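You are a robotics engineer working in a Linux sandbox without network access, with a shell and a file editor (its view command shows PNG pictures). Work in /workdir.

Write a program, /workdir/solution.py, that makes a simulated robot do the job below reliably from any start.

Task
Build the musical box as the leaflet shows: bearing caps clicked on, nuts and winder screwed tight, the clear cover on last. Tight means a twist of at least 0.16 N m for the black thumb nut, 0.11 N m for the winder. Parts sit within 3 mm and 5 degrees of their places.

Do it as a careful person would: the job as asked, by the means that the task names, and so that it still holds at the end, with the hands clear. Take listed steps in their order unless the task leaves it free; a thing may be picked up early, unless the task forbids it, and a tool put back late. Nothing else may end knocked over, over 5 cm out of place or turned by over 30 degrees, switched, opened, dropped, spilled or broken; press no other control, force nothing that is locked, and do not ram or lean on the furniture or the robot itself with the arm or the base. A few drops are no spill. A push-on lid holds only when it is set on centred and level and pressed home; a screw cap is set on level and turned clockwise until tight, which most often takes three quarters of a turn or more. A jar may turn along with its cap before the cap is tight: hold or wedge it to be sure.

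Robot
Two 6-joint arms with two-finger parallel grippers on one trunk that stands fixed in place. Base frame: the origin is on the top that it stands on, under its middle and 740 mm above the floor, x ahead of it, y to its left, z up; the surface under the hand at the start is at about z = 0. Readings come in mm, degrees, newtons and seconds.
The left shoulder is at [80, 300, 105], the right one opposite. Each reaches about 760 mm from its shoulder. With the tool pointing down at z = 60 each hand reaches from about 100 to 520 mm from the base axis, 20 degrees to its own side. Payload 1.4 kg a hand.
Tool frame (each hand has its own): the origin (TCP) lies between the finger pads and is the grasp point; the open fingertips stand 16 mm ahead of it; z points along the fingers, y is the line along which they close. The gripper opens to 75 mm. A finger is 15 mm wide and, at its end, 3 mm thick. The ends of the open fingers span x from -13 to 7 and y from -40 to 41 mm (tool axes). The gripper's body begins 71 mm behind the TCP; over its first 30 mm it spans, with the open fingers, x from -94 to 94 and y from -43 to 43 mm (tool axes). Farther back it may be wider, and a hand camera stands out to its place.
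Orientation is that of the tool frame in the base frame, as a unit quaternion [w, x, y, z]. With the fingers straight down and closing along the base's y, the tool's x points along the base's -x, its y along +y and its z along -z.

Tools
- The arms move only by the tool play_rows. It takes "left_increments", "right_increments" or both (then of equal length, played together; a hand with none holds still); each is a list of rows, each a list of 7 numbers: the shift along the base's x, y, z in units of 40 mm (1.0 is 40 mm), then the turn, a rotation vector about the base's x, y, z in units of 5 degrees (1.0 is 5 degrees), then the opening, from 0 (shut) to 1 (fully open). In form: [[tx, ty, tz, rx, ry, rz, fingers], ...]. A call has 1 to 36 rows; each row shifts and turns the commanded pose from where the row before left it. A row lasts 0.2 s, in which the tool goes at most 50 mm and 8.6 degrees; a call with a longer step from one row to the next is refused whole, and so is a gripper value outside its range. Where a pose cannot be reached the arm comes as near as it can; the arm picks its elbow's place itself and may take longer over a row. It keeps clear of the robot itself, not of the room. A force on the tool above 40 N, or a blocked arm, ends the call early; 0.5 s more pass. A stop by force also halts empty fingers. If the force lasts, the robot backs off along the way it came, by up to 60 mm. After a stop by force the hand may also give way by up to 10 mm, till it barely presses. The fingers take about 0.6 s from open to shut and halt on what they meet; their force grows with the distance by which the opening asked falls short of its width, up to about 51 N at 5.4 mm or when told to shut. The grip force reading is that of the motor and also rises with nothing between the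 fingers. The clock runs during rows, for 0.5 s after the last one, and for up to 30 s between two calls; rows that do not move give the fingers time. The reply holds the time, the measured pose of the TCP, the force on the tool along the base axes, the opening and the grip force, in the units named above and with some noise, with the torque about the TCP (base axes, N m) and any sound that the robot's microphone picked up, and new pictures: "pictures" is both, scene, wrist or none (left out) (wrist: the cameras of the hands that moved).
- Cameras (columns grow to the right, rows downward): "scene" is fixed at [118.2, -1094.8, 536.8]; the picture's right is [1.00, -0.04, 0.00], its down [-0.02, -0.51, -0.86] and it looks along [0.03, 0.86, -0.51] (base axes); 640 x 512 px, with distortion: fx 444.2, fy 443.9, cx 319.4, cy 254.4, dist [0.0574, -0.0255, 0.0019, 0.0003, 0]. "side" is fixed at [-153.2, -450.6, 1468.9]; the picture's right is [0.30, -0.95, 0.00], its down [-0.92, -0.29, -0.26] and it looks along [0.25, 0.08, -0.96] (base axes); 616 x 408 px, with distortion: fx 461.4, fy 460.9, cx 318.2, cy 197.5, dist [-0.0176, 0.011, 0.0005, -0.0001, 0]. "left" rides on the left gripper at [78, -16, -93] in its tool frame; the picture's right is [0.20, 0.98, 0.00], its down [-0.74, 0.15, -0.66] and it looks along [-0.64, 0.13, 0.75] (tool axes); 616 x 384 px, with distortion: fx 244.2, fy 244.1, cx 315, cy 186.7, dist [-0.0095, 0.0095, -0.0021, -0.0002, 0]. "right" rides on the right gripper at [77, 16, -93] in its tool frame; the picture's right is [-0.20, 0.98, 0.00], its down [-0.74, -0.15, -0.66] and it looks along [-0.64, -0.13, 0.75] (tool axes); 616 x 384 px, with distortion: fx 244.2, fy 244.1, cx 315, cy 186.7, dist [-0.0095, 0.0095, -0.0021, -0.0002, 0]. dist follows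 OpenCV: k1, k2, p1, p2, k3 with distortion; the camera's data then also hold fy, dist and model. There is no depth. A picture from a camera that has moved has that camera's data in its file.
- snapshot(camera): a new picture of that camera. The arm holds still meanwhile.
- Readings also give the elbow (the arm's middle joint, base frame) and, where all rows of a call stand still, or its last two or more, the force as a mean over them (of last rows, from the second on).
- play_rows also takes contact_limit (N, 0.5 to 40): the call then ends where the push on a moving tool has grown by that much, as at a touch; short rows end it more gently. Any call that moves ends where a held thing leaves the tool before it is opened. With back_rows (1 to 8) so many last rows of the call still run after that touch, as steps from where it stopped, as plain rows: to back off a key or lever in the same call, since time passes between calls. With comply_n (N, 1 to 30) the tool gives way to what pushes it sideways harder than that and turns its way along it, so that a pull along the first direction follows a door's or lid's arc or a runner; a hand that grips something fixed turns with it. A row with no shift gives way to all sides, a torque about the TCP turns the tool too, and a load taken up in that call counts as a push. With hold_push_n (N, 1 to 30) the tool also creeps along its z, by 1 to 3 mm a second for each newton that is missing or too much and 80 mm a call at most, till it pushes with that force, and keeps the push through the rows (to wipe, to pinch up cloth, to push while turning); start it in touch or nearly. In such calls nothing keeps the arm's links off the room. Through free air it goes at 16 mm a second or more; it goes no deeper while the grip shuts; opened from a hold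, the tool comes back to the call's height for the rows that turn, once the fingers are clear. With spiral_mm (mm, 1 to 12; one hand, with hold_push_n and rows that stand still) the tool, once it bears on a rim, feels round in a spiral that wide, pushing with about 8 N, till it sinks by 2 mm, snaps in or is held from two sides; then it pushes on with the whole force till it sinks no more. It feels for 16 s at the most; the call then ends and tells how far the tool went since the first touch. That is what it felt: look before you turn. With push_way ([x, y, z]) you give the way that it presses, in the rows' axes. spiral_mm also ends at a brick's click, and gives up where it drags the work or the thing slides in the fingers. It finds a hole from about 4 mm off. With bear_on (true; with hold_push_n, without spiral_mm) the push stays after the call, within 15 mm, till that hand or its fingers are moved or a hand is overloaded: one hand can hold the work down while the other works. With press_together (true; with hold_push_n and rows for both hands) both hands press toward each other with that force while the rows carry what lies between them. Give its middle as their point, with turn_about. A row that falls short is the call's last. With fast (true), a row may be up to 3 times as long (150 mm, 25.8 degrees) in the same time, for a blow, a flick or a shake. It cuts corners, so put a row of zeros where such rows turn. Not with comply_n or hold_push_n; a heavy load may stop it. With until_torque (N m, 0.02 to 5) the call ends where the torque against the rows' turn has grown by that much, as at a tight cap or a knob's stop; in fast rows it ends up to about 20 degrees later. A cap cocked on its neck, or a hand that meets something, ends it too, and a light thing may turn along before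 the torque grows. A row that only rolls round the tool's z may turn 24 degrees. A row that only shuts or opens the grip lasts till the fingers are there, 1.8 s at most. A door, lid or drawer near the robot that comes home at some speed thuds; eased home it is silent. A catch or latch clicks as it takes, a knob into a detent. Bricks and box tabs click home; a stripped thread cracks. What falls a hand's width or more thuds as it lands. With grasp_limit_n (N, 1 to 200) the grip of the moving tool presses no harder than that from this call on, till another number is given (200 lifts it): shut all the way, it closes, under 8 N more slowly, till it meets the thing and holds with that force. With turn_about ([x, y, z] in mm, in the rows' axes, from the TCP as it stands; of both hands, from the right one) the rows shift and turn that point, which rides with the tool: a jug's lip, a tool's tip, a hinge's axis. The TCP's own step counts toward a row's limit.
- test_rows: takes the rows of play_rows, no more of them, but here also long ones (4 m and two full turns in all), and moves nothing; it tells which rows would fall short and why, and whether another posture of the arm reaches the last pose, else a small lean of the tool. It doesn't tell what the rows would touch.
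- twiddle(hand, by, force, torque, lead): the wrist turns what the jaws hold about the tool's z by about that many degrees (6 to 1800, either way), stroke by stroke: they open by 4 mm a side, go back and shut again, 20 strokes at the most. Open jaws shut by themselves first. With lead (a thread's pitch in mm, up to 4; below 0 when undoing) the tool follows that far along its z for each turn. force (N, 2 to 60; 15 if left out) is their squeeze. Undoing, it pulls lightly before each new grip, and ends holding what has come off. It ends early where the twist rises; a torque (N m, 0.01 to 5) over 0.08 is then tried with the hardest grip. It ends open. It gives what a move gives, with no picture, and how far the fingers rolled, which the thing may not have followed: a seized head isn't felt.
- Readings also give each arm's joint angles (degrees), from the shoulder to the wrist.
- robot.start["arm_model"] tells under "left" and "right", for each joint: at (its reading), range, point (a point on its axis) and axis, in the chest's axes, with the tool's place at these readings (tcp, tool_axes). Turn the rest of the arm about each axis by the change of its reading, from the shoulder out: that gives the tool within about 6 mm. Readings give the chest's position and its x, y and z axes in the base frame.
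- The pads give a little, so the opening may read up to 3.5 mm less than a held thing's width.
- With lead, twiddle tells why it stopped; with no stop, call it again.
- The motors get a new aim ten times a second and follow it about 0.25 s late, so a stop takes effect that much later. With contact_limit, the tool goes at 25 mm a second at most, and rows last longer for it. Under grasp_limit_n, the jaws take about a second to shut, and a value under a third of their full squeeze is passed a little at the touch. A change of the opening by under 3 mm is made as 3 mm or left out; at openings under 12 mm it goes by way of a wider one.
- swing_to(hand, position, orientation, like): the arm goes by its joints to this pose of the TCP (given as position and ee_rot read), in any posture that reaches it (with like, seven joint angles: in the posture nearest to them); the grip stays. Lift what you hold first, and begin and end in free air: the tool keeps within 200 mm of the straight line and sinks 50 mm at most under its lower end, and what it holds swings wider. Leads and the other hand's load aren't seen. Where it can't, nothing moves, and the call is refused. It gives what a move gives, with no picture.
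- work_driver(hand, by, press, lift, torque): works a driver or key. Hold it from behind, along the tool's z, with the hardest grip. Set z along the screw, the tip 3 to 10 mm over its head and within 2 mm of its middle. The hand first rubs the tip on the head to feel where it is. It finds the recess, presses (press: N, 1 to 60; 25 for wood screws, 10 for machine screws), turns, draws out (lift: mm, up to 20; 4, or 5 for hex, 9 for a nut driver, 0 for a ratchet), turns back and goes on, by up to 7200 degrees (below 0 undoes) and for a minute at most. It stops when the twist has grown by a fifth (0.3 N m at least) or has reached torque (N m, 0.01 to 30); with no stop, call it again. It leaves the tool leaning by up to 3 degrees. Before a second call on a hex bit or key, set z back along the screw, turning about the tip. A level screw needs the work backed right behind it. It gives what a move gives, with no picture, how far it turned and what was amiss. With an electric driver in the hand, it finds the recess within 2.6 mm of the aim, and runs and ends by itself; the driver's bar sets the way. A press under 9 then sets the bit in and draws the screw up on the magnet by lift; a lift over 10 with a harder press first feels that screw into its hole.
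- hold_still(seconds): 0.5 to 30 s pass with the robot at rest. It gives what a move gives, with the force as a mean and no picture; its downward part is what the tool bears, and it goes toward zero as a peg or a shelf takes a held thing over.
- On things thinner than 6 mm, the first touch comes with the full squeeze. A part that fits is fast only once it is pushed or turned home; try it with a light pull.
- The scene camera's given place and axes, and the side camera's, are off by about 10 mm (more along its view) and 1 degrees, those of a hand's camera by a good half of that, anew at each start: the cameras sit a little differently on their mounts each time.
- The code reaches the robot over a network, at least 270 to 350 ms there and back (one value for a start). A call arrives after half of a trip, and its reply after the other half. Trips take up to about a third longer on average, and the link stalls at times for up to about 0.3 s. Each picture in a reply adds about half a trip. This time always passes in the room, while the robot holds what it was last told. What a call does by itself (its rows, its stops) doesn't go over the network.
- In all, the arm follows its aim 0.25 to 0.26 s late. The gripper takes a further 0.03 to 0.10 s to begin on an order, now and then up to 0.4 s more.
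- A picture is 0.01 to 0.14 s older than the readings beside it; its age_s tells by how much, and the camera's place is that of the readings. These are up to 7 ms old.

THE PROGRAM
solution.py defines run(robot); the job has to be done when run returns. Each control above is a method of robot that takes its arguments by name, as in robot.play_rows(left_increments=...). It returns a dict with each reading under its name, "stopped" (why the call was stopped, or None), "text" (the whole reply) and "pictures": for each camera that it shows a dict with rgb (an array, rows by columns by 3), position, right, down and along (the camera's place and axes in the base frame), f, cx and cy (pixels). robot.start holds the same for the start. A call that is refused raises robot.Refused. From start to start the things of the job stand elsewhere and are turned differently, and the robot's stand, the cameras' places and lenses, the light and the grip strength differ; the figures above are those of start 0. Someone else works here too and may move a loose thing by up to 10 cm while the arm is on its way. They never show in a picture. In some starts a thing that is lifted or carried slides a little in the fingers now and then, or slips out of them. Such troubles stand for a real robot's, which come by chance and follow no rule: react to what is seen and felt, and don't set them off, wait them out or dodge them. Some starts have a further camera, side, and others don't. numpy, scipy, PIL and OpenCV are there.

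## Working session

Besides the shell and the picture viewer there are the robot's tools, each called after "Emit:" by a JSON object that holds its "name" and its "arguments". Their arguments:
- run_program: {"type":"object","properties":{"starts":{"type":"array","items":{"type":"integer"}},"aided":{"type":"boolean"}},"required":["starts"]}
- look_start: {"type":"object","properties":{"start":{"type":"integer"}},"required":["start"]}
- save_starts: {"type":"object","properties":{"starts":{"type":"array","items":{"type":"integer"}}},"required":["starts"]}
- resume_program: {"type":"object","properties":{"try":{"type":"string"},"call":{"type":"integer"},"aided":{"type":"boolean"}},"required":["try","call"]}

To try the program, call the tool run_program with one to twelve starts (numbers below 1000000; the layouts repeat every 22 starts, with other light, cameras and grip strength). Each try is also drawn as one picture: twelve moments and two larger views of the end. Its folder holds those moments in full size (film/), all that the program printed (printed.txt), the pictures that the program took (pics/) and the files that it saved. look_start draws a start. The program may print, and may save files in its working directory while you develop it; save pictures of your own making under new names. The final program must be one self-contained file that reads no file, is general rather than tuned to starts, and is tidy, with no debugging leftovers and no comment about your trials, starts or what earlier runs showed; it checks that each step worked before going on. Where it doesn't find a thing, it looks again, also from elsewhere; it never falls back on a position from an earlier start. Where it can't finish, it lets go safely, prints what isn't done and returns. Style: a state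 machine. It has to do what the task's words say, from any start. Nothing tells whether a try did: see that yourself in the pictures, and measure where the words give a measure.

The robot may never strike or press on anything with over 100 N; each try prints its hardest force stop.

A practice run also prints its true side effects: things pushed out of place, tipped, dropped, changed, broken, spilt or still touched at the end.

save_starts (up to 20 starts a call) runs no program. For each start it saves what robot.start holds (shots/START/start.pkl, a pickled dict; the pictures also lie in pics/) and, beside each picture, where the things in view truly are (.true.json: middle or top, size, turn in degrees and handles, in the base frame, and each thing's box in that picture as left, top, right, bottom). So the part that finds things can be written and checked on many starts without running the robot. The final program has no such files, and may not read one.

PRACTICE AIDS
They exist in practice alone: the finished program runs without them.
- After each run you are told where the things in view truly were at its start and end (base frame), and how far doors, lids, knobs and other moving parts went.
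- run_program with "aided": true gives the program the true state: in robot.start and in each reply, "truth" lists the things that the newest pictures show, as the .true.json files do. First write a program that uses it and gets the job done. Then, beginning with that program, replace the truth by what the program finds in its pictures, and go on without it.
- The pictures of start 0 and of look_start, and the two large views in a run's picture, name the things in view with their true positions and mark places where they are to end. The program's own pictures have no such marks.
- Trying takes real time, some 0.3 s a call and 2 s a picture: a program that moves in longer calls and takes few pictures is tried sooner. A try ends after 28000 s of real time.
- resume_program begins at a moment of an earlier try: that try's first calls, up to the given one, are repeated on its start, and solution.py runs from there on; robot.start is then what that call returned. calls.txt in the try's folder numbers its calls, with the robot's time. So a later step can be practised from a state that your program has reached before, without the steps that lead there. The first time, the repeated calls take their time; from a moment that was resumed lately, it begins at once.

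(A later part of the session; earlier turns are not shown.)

View /workdir/v/a.png

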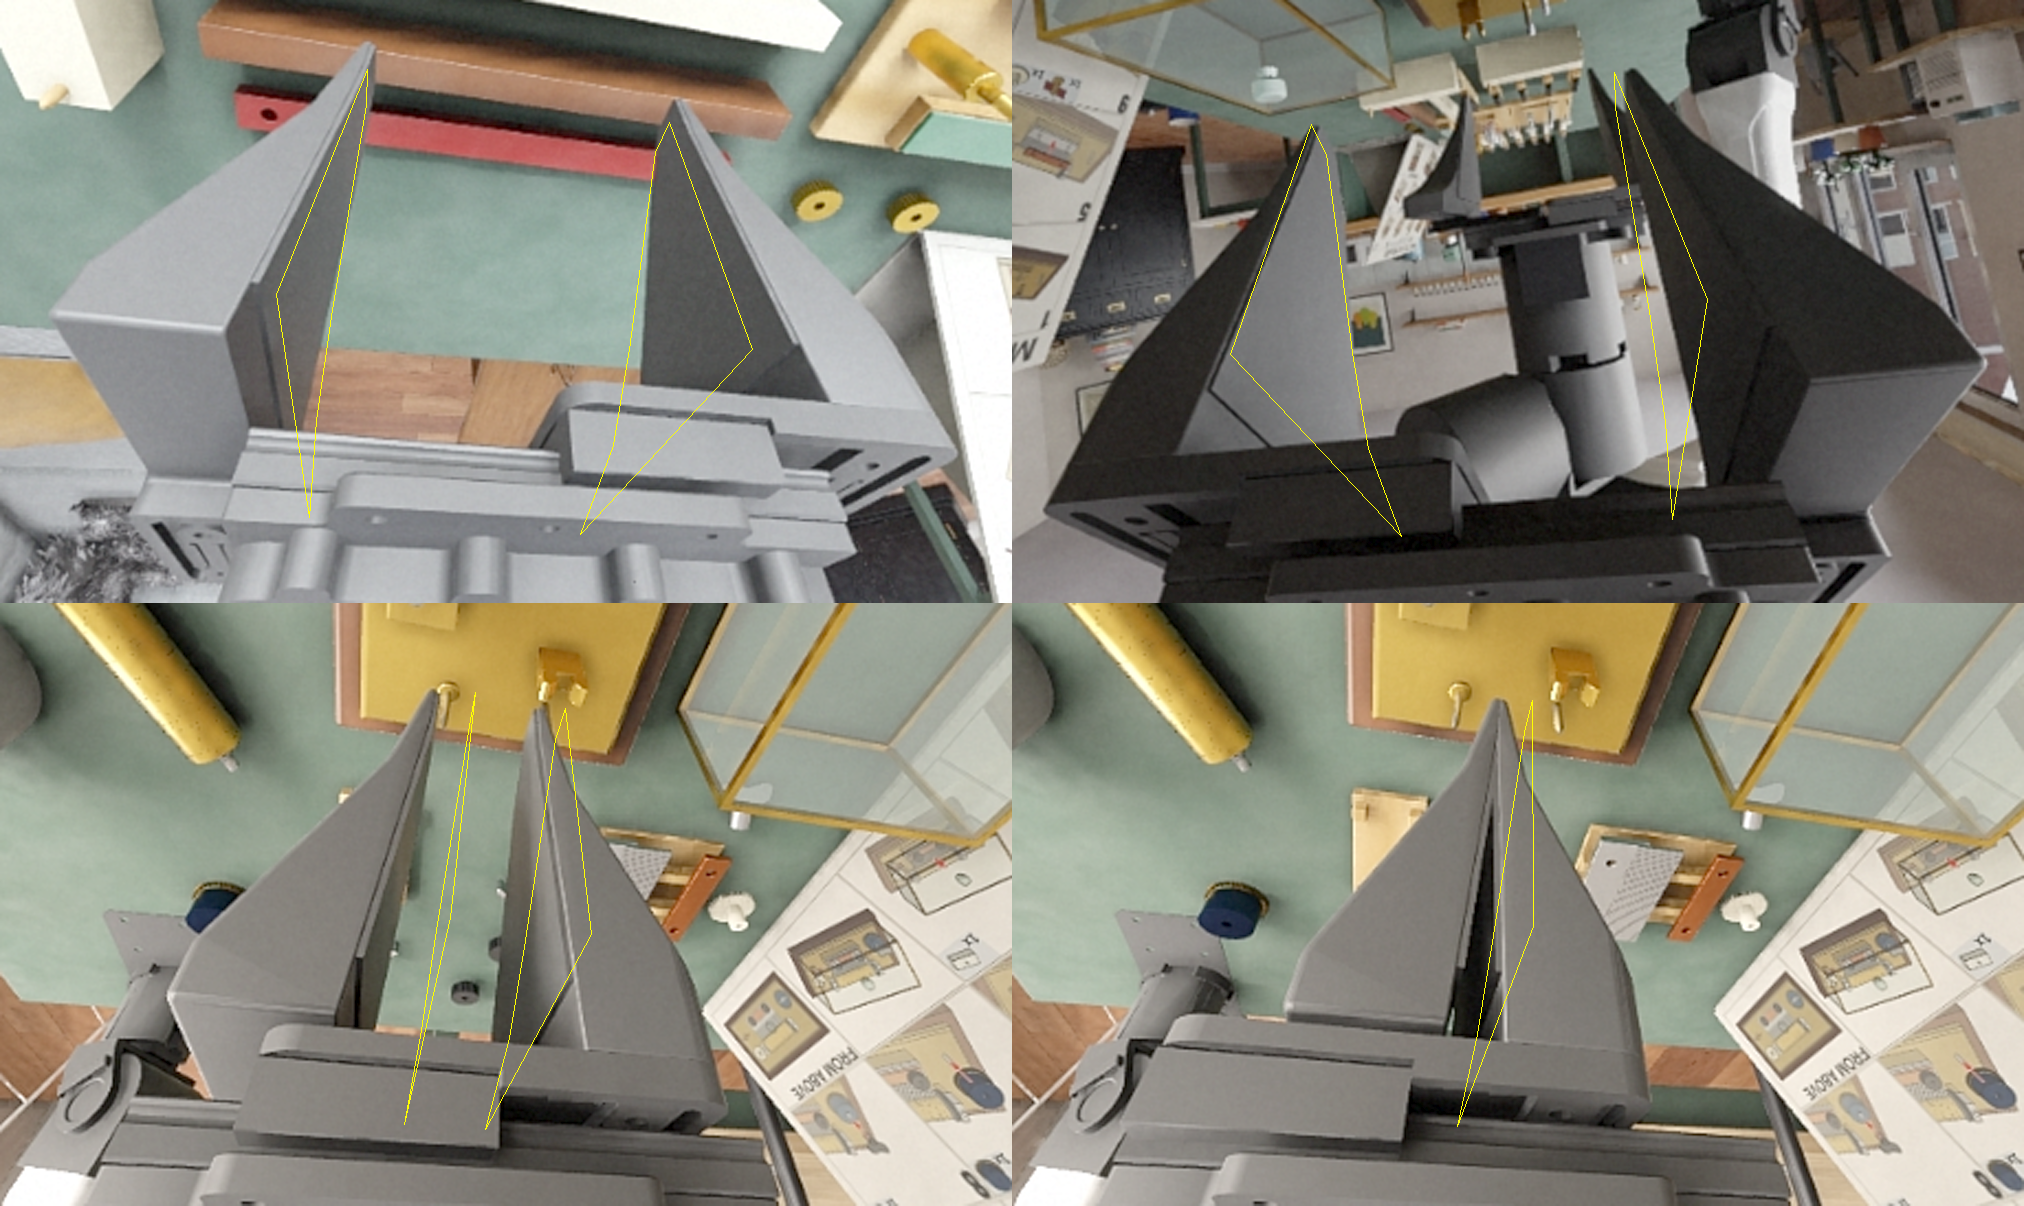

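```bash
cd /workdir; ls; wc -l src/*.py *.py; cat src/kin.py src/cam.py src/shape.py src/edge.py
```

```text
ba2.py
ba_base.py
dev.py
dump.py
mont.py
pics
runs
shots
solution.py
src
start0
t1.py
t2.py
t3.py
t4.py
t5.py
t6.py
t7.py
t8.py
t9.py
tab.py
truth.py
v
   17 src/cam.py
   34 src/edge.py
   33 src/exp0.py
   59 src/kin.py
   72 src/shape.py
   30 ba2.py
   31 ba_base.py
   55 dev.py
    7 dump.py
   21 mont.py
  120 solution.py
   16 t1.py
   14 t2.py
   13 t3.py
   21 t4.py
   11 t5.py
   21 t6.py
   16 t7.py
   45 t8.py
   11 t9.py
   12 tab.py
   34 truth.py
  693 total
import math
import numpy as np
import cv2
from scipy.spatial.transform import Rotation

def rot(v):
    return Rotation.from_rotvec(v).as_matrix()
def rotvec(R):
    return Rotation.from_matrix(R).as_rotvec()
def Rx(d): return rot([math.radians(d),0,0])
def Ry(d): return rot([0,math.radians(d),0])
def Rz(d): return rot([0,0,math.radians(d)])
def pose(R=None,p=None):
    T=np.eye(4)
    if R is not None: T[:3,:3]=R
    if p is not None: T[:3,3]=p
    return T
def inv(T):
    return pose(T[:3,:3].T,-T[:3,:3].T@T[:3,3])
def quat_R(q):
    return Rotation.from_quat([q[1],q[2],q[3],q[0]]).as_matrix()
def R_quat(R):
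    q=Rotation.from_matrix(R).as_quat(); return [float(q[3]),float(q[0]),float(q[1]),float(q[2])]
DOWN=np.diag([-1.,1.,-1.])
def tool_R(yaw=0,pitch=0,roll=0):
    "pitch>0: fingers lean forward (away from camera side)"
    return Rz(yaw)@Rx(roll)@Ry(-pitch)@DOWN
J=[0,1,3,4,5,6]
def rod(a,t):
    K=np.array([[0,-a[2],a[1]],[a[2],0,-a[0]],[-a[1],a[0],0]])
    return np.eye(3)+math.sin(t)*K+(1-math.cos(t))*K@K
class Chain:
    def __init__(s,start,hand):
        m=start['arm_model'][hand]
        c=np.array(start['chest position'])
        s.at=np.array(m['at'])[J]; s.rng=np.array(m['range'])[J]
        s.pt=np.array(m['point'])[J]+c; s.ax=np.array(m['axis'])[J]; s.ax/=np.linalg.norm(s.ax,axis=1)[:,None]
        R=Rotation.from_matrix(np.array(m['tool_axes']).T).as_matrix()
        s.T0=pose(R,np.array(m['tcp'])+c)
    def fk(s,q,full=False):
        R=np.eye(3);p=np.zeros(3);P=[];A=[]
        for i in range(6):
            P.append(R@s.pt[i]+p);A.append(R@s.ax[i])
            Ri=rod(s.ax[i],math.radians(q[i]-s.at[i]))
            p=p+R@(s.pt[i]-Ri@s.pt[i]);R=R@Ri
        T=pose(R,p)@s.T0
        return (T,np.array(P),np.array(A)) if full else T
    def ik(s,T,q0,it=40):
        q=np.array(q0,float)
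        for _ in range(it):
            F,P,A=s.fk(q,True)
            e=np.r_[T[:3,3]-F[:3,3],200*rotvec(T[:3,:3]@F[:3,:3].T)]
            if np.abs(e).max()<0.05: break
            Jm=np.vstack([np.cross(A,F[:3,3]-P).T,200*A.T])
            d=np.degrees(np.linalg.solve(Jm.T@Jm+25*np.eye(6),Jm.T@e))
            q=q+d*min(1,25/max(1e-9,np.abs(d).max()))
        return q,float(np.abs(e).max())
    def margin(s,q):
        return float(np.minimum(q-s.rng[:,0],s.rng[:,1]-q).min())
class View:
    def __init__(s,p):
        s.rgb=p['rgb'];s.f=p['f'];s.fy=p.get('fy',p['f']);s.cx=p['cx'];s.cy=p['cy'];s.dist=np.array(p.get('dist',[0]*5),float)
        R=np.array([p['right'],p['down'],p['along']],float).T
        u,_,vt=np.linalg.svd(R)
        s.T=pose(u@vt,p['position'])
        s.K=np.array([[s.f,0,s.cx],[0,s.fy,s.cy],[0,0,1]])
    def pc(s,P):
        x=P[...,0]/P[...,2];y=P[...,1]/P[...,2];k1,k2,p1,p2,k3=s.dist
        r=x*x+y*y;g=1+r*(k1+r*(k2+r*k3))
        return np.stack([s.f*(x*g+2*p1*x*y+p2*(r+2*x*x))+s.cx,s.fy*(y*g+p1*(r+2*y*y)+2*p2*x*y)+s.cy],-1)
    def proj(s,P,T=None):
        T=s.T if T is None else T
        return s.pc((np.asarray(P,float)-T[:3,3])@T[:3,:3])
    def ray(s,uv):
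        n=cv2.undistortPoints(np.asarray(uv,float).reshape(-1,1,2),s.K,s.dist).reshape(-1,2)
        return np.c_[n,np.ones(len(n))]
from scipy.spatial import ConvexHull

def box(x0, x1, y0, y1, z0, z1):
    return np.array([[x, y, z] for x in (x0, x1) for y in (y0, y1) for z in (z0, z1)], float)

def lathe(profile, at=(0, 0), n=24):
    """Corners of a convex body turned about z; profile holds (radius, z) pairs."""
    a = np.arange(n) * 2 * math.pi / n
    return np.vstack([np.c_[at[0] + 1.004 * r * np.cos(a), at[1] + 1.004 * r * np.sin(a), a * 0 + z] for r, z in profile])

def prism(outline, y0, y1):
    """Corners of an outline in the x-z plane, drawn out along y."""
    return np.array([[x, y, z] for x, z in outline for y in (y0, y1)], float)

class Shape:
    """A union of convex solids, with points strewn along its edges."""
    def __init__(s, solids, rings=(), lines=(), step=1.5):
        s.solids = [np.asarray(v, float) for v in solids]
        planes, s.first, E = [], [], []
        for k, v in enumerate(s.solids):
            hull = ConvexHull(v)
            eq = hull.equations
            s.first.append(len(planes))
            planes += list(eq[np.unique(np.round(eq, 4) + 0.0, axis=0, return_index=True)[1]])
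            for i, (tri, near) in enumerate(zip(hull.simplices, hull.neighbors)):
                for c, j in enumerate(near):
                    cos = eq[i, :3] @ eq[j, :3]
                    if j > i and cos < 0.99999:
                        E.append((v[tri[c - 1]], v[tri[c - 2]], eq[i, :3], eq[j, :3], cos < 0.93, k))
        up = np.array([0, 0, 1.0])
        for k, (x, y, z, r) in enumerate(rings):
            v = lathe([(r, z)], (x, y), 12)
            E += [(v[i - 1], v[i], up, up, True, len(solids) + k) for i in range(12)]
        for k, (a, b) in enumerate(lines):
            E.append((np.array(a, float), np.array(b, float), up, up, True, len(solids) + len(rings) + k))
        rows = []
        for a, b, n1, n2, crease, k in E:
            length = np.linalg.norm(b - a)
            m = max(1, int(round(length / max(step, length / 25))))
            w = min(1.0, length / m / step)
            rows += [np.r_[a + (b - a) * (i + 0.5) / m, (b - a) / length, n1, n2, crease, w, k] for i in range(m)]
        rows = np.array(rows)
        s.P, s.D, s.N1, s.N2 = rows[:, 0:3], rows[:, 3:6], rows[:, 6:9], rows[:, 9:12]
        s.crease, s.W, s.owner = rows[:, 12] > 0, rows[:, 13], rows[:, 14].astype(int)
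        s.planes = np.array(planes)
        s.corners = np.vstack(s.solids)

    def hides(s, P, eye, slack=0.2):
        """Which of the points the shape hides from the eye (all in the shape's frame)."""
        fp = (P @ s.planes[:, :3].T + s.planes[:, 3] + slack).astype(np.float32)
        fe = (s.planes[:, :3] @ eye + s.planes[:, 3] + slack).astype(np.float32)
        d = fp - fe
        t = fp / np.where(np.abs(d) < 1e-6, np.float32(1e-6), d)
        enter = np.maximum.reduceat(np.where(d > -1e-6, t, 0), s.first, axis=1)
        leave = np.minimum.reduceat(np.where(d > -1e-6, 1, t), s.first, axis=1)
        return (np.maximum(enter, 0) < np.minimum(leave, 1)).any(1)

    def seen(s, T, others=()):
        """Edge points that a camera sees with the shape at T in its frame, and which lie on the outline."""
        eye = inv(T)[:3, 3]
        d = eye - s.P
        f1, f2 = (d * s.N1).sum(1) > 0, (d * s.N2).sum(1) > 0
        idx = np.nonzero((f1 != f2) | (f1 & s.crease))[0]
        idx = idx[(s.P[idx] @ T[2, :3] + T[2, 3]) > 15]
        idx = idx[~s.hides(s.P[idx], eye)]
        for shape, To in others:
            X = inv(To)
            idx = idx[~shape.hides(apply(X @ T, s.P[idx]), X[:3, 3], -0.8)]
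        return idx, (f1 != f2)[idx]

def apply(T, P):
    return np.asarray(P, float) @ T[:3, :3].T + T[:3, 3]
def edge_candidates(view, uv, nrm, reach):
    """Places (px along the normals) and strengths of the picture's edges near some points."""
    t = np.arange(-reach - 2, reach + 2.01, 1.0)
    m = (uv[:, None, :] + t[None, :, None] * nrm[:, None, :]).astype(np.float32)
    gx = cv2.remap(view.gx, m[..., 0], m[..., 1], cv2.INTER_LINEAR)
    gy = cv2.remap(view.gy, m[..., 0], m[..., 1], cv2.INTER_LINEAR)
    nx, ny = nrm[:, 0, None, None], nrm[:, 1, None, None]
    g = np.sqrt(((gx * nx + gy * ny) ** 2).sum(2))
    across = np.sqrt(((gy * nx - gx * ny) ** 2).sum(2))[:, 1:-1]
    a, b, c = g[:, :-2], g[:, 1:-1], g[:, 2:]
    peak = (b > a) & (b >= c) & (b > view.grain) & (across < 0.7 * b + 0.5 * view.grain)
    place = t[1:-1] + 0.5 * (a - c) / np.minimum(a - 2 * b + c, -1e-6)
    return np.where(peak, place, 0), np.where(peak, b * b / (b * b + (3 * view.grain) ** 2) * np.minimum(b / 10, 1) ** 0.5, 0)

def prep(view):
    im = cv2.GaussianBlur(np.float32(view.rgb / 255.0) ** 0.75 * 255, (0, 0), 0.6)
    view.gx = cv2.Scharr(im, cv2.CV_32F, 1, 0) / 32
    view.gy = cv2.Scharr(im, cv2.CV_32F, 0, 1) / 32
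    view.grain = 0.6 + 2.0 * float(np.percentile(np.sqrt((view.gx[::4, ::4] ** 2).sum(2)), 30))

def draw(view, items, scale=2, crop=None, gamma=0.8, dots=True):
    im = cv2.resize(view.rgb[:, :, ::-1], None, fx=scale, fy=scale, interpolation=cv2.INTER_CUBIC)
    im = ((im / 255.) ** gamma * 255).astype(np.uint8)
    for k, (shape, T, others) in enumerate(items):
        idx, out = shape.seen(T, others)
        if len(idx) == 0: continue
        uv = (view.pc(apply(T, shape.P[idx])) + .5) * scale - .5
        for (u, v), o in zip(uv, out):
            if 0 <= u < im.shape[1] - 1 and 0 <= v < im.shape[0] - 1:
                cv2.circle(im, (int(u + .5), int(v + .5)), 1 if scale > 2.5 else 0, [(255, 0, 255), (0, 0, 255), (255, 255, 0)][k % 3], -1)
    if crop is not None:
        x, y, r = crop
        im = cv2.getRectSubPix(im, (int(2 * r * scale), int(2 * r * scale)), (float(x * scale), float(y * scale)))
    return im
```

```bash
cd /workdir; cat src/exp0.py dev.py t8.py truth.py mont.py ba_base.py
```

```text
import pickle, time, os
class Hand:
    def __init__(s,robot,name):
        s.robot=robot;s.name=name;s.chain=Chain(robot.start,name);s.update(robot.start);s.grip=1.0
    def update(s,r):
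        s.r=r;n=s.name
        s.T=pose(quat_R(r[n+'_ee_rot']),r[n+'_position']);s.q=np.array(r[n+'_joint angles'])[J]
    def rows(s,rows,**kw):
        r=s.robot.play_rows(**{s.name+'_increments':[[float(v) for v in x] for x in rows]},**kw);s.update(r);return r
    def delta(s,d,w=(0,0,0),step=40,settle=1,**kw):
        d=np.array(d,float);w=np.array(w,float)
        n=max(1,int(math.ceil(max(np.linalg.norm(d)/step,np.linalg.norm(w)/8))))
        rows=[list(d/n/40)+list(w/n/5)+[s.grip]]*n+[[0]*6+[s.grip]]*settle
        while len(rows)>36:
            s.rows(rows[:36]);rows=rows[36:]
        return s.rows(rows,**kw)
    def go(s,T,**kw):
        r=s.delta(T[:3,3]-s.T[:3,3],np.degrees(rotvec(T[:3,:3]@s.T[:3,:3].T)),**kw)
        print(s.name,'err',np.round(s.T[:3,3]-T[:3,3],1),np.round(np.degrees(rotvec(s.T[:3,:3]@T[:3,:3].T)),1),r['stopped'],'q',s.q,r[s.name+'_ft_force'])
        return r
    def goto(s,T,**kw):
        if not hasattr(s,'cmd'): s.cmd=s.T.copy()
        q,e=s.chain.ik(T,s.q)
        if e>1 or s.chain.margin(q)<0.5:
            print('unreach',T[:3,3],q.round());return None
        r=s.delta(T[:3,3]-s.cmd[:3,3],np.degrees(rotvec(T[:3,:3]@s.cmd[:3,:3].T)),**kw)
        s.cmd=T.copy()
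        e=s.T[:3,3]-T[:3,3]
        if r['stopped'] or np.abs(e).max()>4: print(s.name,'err',np.round(e,1),np.round(np.degrees(rotvec(s.T[:3,:3]@T[:3,:3].T)),1),r['stopped'],'q',s.q,r[s.name+'_ft_force'])
        if 'pictures' in r and r['pictures']:
            s.n=getattr(s,'n',0)+1
            pickle.dump(r,open(f'{s.name}{s.n:03d}.pkl','wb'))
        return r
for f in('kin','cam','shape','edge'): exec(open(f'/workdir/src/{f}.py').read())
import pickle,time,sys
from mont import mont
np.set_printoptions(precision=2,suppress=True,linewidth=200)
def load(f,h=None):
    r=pickle.load(open(f,'rb'));h=h or list(r['pictures'])[0]
    v=View(r['pictures'][h]);prep(v);v.r=r;v.tool=pose(quat_R(r[h+'_ee_rot']),r[h+'_position']);v.gap=r[h+'_finger_gap'];v.q=np.array(r[h+'_joint angles'])[J]
    return v
def twist(x): return pose(rot(np.radians(x[3:])),x[:3])
def bundle(views,Ts,make,par,free,masks,sched=((6,3),(4,2),(3,1.2),(3,.8),(2,.6),(2,.6)),prior=None,psig=3,posesig=(30,10),others=None,verbose=False,fixT=False):
    """make(par)->Shape; edge points tracked through parameter changes via vertex barycentres"""
    par=dict(par);p0=dict(par);Ts=[T.copy() for T in Ts]
    for reach,sig in sched:
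        S=make(par)
        dP=[]
        for k in free:
            p=dict(par);p[k]+=0.02;S2=make(p,True);dv=(np.vstack(S2)-np.vstack(make(par,True)))/0.02
            dP.append(dv)
        V=np.vstack(make(par,True));own=np.concatenate([[i]*len(v) for i,v in enumerate(make(par,True))])
        # each edge point: interpolate between the two vertices of its solid on its line
        Wt=np.zeros((len(S.P),len(V)))
        for i in range(len(S.P)):
            c=np.nonzero(own==S.owner[i])[0];d=V[c]-S.P[i];t=d@S.D[i];off=np.linalg.norm(d-np.outer(t,S.D[i]),axis=1)
            a=c[np.argmin(off+1e3*(t>0))];b=c[np.argmin(off+1e3*(t<0))];ta=-(V[a]-S.P[i])@S.D[i];tb=(V[b]-S.P[i])@S.D[i]
            Wt[i,a]+=tb/(ta+tb);Wt[i,b]+=ta/(ta+tb)
        dP=np.array([Wt@d for d in dP]).reshape(len(free),len(S.P),3)
        data=[]
        for i,(v,T) in enumerate(zip(views,Ts)):
            idx,out=S.seen(T,others[i] if others else ())
            P=apply(T,S.P[idx]);uv=v.pc(P)
            ok=(uv[:,0]>4)&(uv[:,0]<611)&(uv[:,1]>4)&(uv[:,1]<379)
            if masks[i] is not None: ok[ok]=~masks[i][uv[ok,1].astype(int),uv[ok,0].astype(int)]
            idx,P,uv=idx[ok],P[ok],uv[ok]
            t=v.pc(P+0.1*S.D[idx]@T[:3,:3].T)-uv;ln=np.linalg.norm(t,axis=1);n=np.c_[-t[:,1],t[:,0]]/ln[:,None]
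            G=np.stack([((v.pc(P+0.01*e)-uv)*n).sum(1)/0.01 for e in np.eye(3)],1)@T[:3,:3]
            Jp=np.c_[G,np.cross(S.P[idx],G)*math.pi/180]
            Jm=np.einsum('kij,ij->ik',dP[:,idx],G)
            pl,st=edge_candidates(v,uv,n,reach)
            data.append((Jp,Jm,pl,st,S.W[idx]*np.minimum(1,ln/0.15)))
        nv=len(views);x=np.zeros(6*nv+len(free))
        for it in range(6):
            H=np.zeros((len(x),len(x)));g=np.zeros(len(x));rs=[];ws=[]
            for i,(Jp,Jm,pl,st,w0) in enumerate(data):
                cols=np.r_[6*i:6*i+6,6*nv:len(x)];A=np.c_[Jp,Jm];pr=A@x[cols]
                w=st*np.exp(-0.5*((pl-pr[:,None])/sig)**2);sw=w.sum(1);tg=(w*pl).sum(1)/(sw+1e-9);ww=w0*sw/(sw+0.15)
                H[np.ix_(cols,cols)]+=A.T@(A*ww[:,None]);g[cols]+=A.T@(ww*tg);rs.append(tg-pr);ws.append(ww)
                H[6*i:6*i+6,6*i:6*i+6]+=np.diag(np.repeat(1/np.array(posesig,float)**2,3))*(1e12 if fixT else 1)
            for j,k in enumerate(free):
                H[6*nv+j,6*nv+j]+=1/psig**2;g[6*nv+j]+=(p0[k]-par[k])/psig**2
            x=np.linalg.solve(H,g)
        Ts=[T@twist(x[6*i:6*i+6]) for i,T in enumerate(Ts)]
        for j,k in enumerate(free): par[k]=round(float(par[k]+x[6*nv+j]),2)
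        r=np.concatenate(rs);w=np.concatenate(ws)
        if verbose: print('rms %.2f n %.0f of %d'%(np.sqrt((w*r*r).sum()/w.sum()),w.sum(),len(w)))
    return Ts,par,dict(zip(free,np.sqrt(np.diag(np.linalg.inv(H)))[6*nv:].round(2)))
exec(open('dev.py').read())
start=pickle.load(open('shots/0/start.pkl','rb'))
CH={h:Chain(start,h) for h in('left','right')}
def aik(T,h):
    # closed form, nominal
    s=1 if h=='right' else -1
    o=np.array([60,-300*s,105.]);z=T[:3,2]
    W=T[:3,3]-43.5*T[:3,0]-166.5*z-o
    a=math.atan2(W[1],W[0]);best=None
    Rl=Rz(-math.degrees(a))@T[:3,:3];zl=Rl[:,2]
    q6=math.asin(zl[1]);pit=math.atan2(zl[0],-zl[2])
    r=math.hypot(W[0],W[1])-20-73.8*math.sin(pit);hh=W[2]+73.8*math.cos(pit)
    c=(r*r+hh*hh-264**2-252.2**2)/(2*264*252.2)
    if abs(c)>1: return None
    e=math.acos(c);sh=math.atan2(hh,r)+math.atan2(252.2*math.sin(e),264+252.2*math.cos(e))
    q2=90-math.degrees(sh);q4=math.degrees(e)+13.76;q5=180-q2-q4-math.degrees(pit)
    R0=Ry(-math.degrees(pit))@Rx(math.degrees(q6))@DOWN
    D=R0.T@Rl;q7=math.degrees(math.atan2(D[1,0],D[0,0]))
    return np.array([s*math.degrees(a),q2,q4,q5,90-s*math.degrees(q6),s*q7])
for h in CH:
    T=pose(tool_R(40,20,10),[300,-100 if h=='right' else 100,60]);print(aik(T,h),CH[h].ik(T,CH[h].at))
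def mg(T,h):
    q=aik(T,h)
    return -99 if q is None else int(CH[h].margin(q))
for bx,by in((275,140),(275,90),(275,40),(275,-60),(275,-160),(225,140),(225,90)):
    print('base',bx,by)
    for nm,pit in(('camtop',-50),('camunder',62)):
      print('  ',nm,end=' ')
      for py in(-67.5,61.3):
        for h in CH:
            for d in(1,-1):
                yaw=90*d*(1 if pit>0 else -1);R=tool_R(yaw,pit);p=np.array([bx+22.5,by+py,64])-12*R[:,2]
                m=min(mg(pose(R,p),h),mg(pose(R,p+[0,0,25]),h))
                if m>-8: print(f'post{py:+.0f} {h} points {d:+d}y m={m};',end=' ')
      print()
    for h in CH:
        ok=[]
        for az in range(-180,180,15):
            R=tool_R(az+180,-58);p=np.array([bx-24,by+86,72])-12*R[:,2]
            m=min(mg(pose(R,p),h),mg(pose(R,p+[0,0,20]),h))
            if m>2: ok.append(f'{az}({m})')
        print('   winder',h,' '.join(ok),'| vertical',mg(pose(tool_R(math.degrees(math.atan2(by+86-(300 if h=='left' else -300),bx-84))),[bx-24,by+86,110]),h))
for pit in(45,-28):
  for r in(100,150,200,250,300,350,400,450,500):
    print('pick',pit,r,[az for az in range(0,181,10) if min(mg(pose(tool_R(az,pit),[60+r,-300,z]),'right') for z in(12,50))>2])
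import json,glob,pickle,sys
import numpy as np
def things(s):
    th={}
    for ss in (s%22, s%22+22):
        for f in glob.glob(f'shots/{ss}/pics/*.true.json'):
            for t in json.load(open(f))['things']:
                th[(t['name'],tuple(np.round(np.array(t['centre'])/6)))]=t
    return list(th.values())
if __name__=='__main__':
    import cv2
    tiles=[]
    for s in range(22):
        T=things(s)
        im=np.full((420,520,3),255,np.uint8)
        def P(x,y): return (int(200-y*0.4+0),int(340-x*0.55*0.4/0.55*1.0*1.3))
        sc=0.42
        def P(x,y): return (int(round(200-y*sc)),int(round(330-x*sc)))
        for yy in (300,-300):
            cv2.circle(im,P(60,yy),int(35*sc),(0,0,0),2)
        for t in T:
            c=t['centre'];sz=t['size'];a=np.radians(t['yaw'])
            u=np.array([np.cos(a),np.sin(a)]);v=np.array([-u[1],u[0]])
            pts=[P(*(np.array(c[:2])+i*u*sz[0]/2+j*v*sz[1]/2)) for i,j in((1,1),(1,-1),(-1,-1),(-1,1))]
            cv2.polylines(im,[np.array(pts)],True,(200,0,0),1)
            cv2.putText(im,t['name'].split()[-1][:4],P(c[0],c[1]),0,0.4,(0,0,200),1)
        cv2.putText(im,str(s),(5,20),0,0.7,(0,0,0),2)
        cv2.rectangle(im,(0,0),(519,419),(0,0,0),1)
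        tiles.append(im[60:400])
        cv2.putText(tiles[-1],str(s),(5,20),0,0.7,(0,0,0),2)
        print(s,'; '.join(f"{t['name'].split()[-1]} {t['centre'][0]:.0f},{t['centre'][1]:.0f},{t['centre'][2]:.0f} y{t['yaw']:.0f} t{t['tilt']}" for t in sorted(T,key=lambda t:t['name']) if t['name'] not in('black piano key','key block','fall board','front strip')))
    tiles+= [tiles[0]*0+255]*2
    for k in range(2):
        cv2.imwrite(f'v/lay{k}.png',np.vstack([np.hstack(tiles[k*12+i*3:k*12+i*3+3]) for i in range(4)]))
import cv2,sys,numpy as np
def mont(ims,cols):
    h=max(i.shape[0] for i in ims);w=max(i.shape[1] for i in ims)
    ims=[cv2.copyMakeBorder(i,0,h-i.shape[0],0,w-i.shape[1],0) for i in ims]
    while len(ims)%cols: ims.append(ims[0]*0)
    return np.vstack([np.hstack(ims[i:i+cols]) for i in range(0,len(ims),cols)])
if __name__=='__main__':
    import argparse,os
    a=argparse.ArgumentParser();a.add_argument('f',nargs='+');a.add_argument('-c',type=int,default=3);a.add_argument('-s',type=float,default=1);a.add_argument('-r',action='store_true');a.add_argument('-b',default=None);a.add_argument('-o',default='v/a.png');a.add_argument('-g',type=float,default=1)
    a=a.parse_args();ims=[]
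    for f in a.f:
        b=a.b
        if ':' in f: f,b=f.split(':')
        i=cv2.imread(f)
        if b: x0,y0,x1,y1=map(int,b.split(','));i=i[y0:y1,x0:x1]
        if a.r: i=i[::-1,::-1]
        i=cv2.resize(i,None,fx=a.s,fy=a.s,interpolation=cv2.INTER_CUBIC if a.s>=1 else cv2.INTER_AREA)
        if a.g!=1: i=((i/255.)**a.g*255).astype(np.uint8)
        cv2.putText(i,os.path.basename(f)[:-4],(3,14),0,0.45,(0,255,255),1)
        ims.append(i)
    cv2.imwrite(a.o,mont(ims,a.c))
exec(open('dev.py').read())
views=[load(f'runs/006_start0/right{n:03d}.pkl') for n in range(1,22)]
mask=np.zeros((384,616),np.uint8)
cv2.fillPoly(mask,[np.array([(256,160),(266,170),(278,290),(280,384),(100,384),(130,335),(200,235)]),np.array([(398,135),(412,138),(450,175),(595,285),(540,384),(425,384),(425,260)]),np.array([(130,312),(520,335),(520,384),(130,384)])],1);mask=mask>0
par=dict(ph=24,pc=2,px=60,py=115,pz=32,cw=1.5,ch=1.5,bx0=-48,bx1=-22,by0=-54,by1=47,bz=49,sx=-35.5,sy0=-35.7,sy1=28.5,sr=3,sz=70,ax=-24,ay=89,az=67,ar=3,
 kx=-22,ky=-92.5,kz=60,kr=1.5,fr=4.5,fz=34,wx=22,wy=-93,wz=53,wr=1.5,qx=21,qy0=-68.7,qy1=63,qw=10,qt=3.5,qz=52,qz2=63,qi=3.5,qi2=7,qz3=58)
def make(p,raw=False):
    class P: pass
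    P.__dict__;g=type('g',(),p)
    so=[np.vstack([box(-75,75,-130,130,0,g.ph-g.pc),box(-75+g.pc,75-g.pc,-130+g.pc,130-g.pc,g.ph-g.pc,g.ph)[1::2]]),
        np.vstack([box(-g.px,g.px,-g.py,g.py,g.ph,g.pz-g.ch),box(-g.px+g.cw,g.px-g.cw,-g.py+g.cw,g.py-g.cw,0,g.pz)[1::2]]),
        box(g.bx0,g.bx1,g.by0,g.by1,g.pz,g.bz)]
    pin=lambda x,y,r,z0,z1: lathe([(r,z0),(r,z1-r),(r*0.4,z1)],(x,y))
    so+=[pin(g.sx,g.sy0,g.sr,g.bz,g.sz),pin(g.sx,g.sy1,g.sr,g.bz,g.sz),pin(g.ax,g.ay,g.ar,g.pz,g.az),pin(g.kx,g.ky,g.kr,g.fz,g.kz),lathe([(g.fr,g.pz),(g.fr,g.fz)],(g.kx,g.ky)),pin(g.wx,g.wy,g.wr,g.pz,g.wz)]
    for y in(g.qy0,g.qy1):
        so.append(box(g.qx-g.qw,g.qx+g.qw,y-g.qt,y+g.qt,g.pz,g.qz))
        for s in(1,-1): so.append(prism([(g.qx+s*g.qi,g.qz),(g.qx+s*g.qw,g.qz),(g.qx+s*g.qw,g.qz2),(g.qx+s*g.qi2,g.qz2),(g.qx+s*g.qi,g.qz3)],y-g.qt,y+g.qt))
    return so if raw else Shape(so,step=1.5)
if __name__=='__main__':
    # initial: correct for the mean error found by hand
    Ts=[]
    for v in views:
        T=v.tool.copy();X=inv(v.tool)@v.T
        T[:3,:3]=rot(np.radians([-2.4,0,4.1]))@T[:3,:3];T[:3,3]+=[0,-3,-3]
        Ts.append(inv(T@X)@pose(None,[275,-160,0]))
    big=lambda p,raw=False: make(p,True)[:2] if raw else Shape(make(p,True)[:2])
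    Ts,_,_=bundle(views,Ts,big,par,[],[mask]*21,sched=((25,12),(20,8),(12,5),(8,3)),posesig=(2,1))
    Ts,_,_=bundle(views,Ts,make,par,[],[mask]*21,sched=((8,3),(6,2),(4,1.5)),posesig=(2,1))
    S=make(par)
    cv2.imwrite('v/a.png',mont([draw(v,[(S,T,())],1)[:280] for v,T in zip(views,Ts)],3))
    pickle.dump(Ts,open('v/Ts0.pkl','wb'))
```

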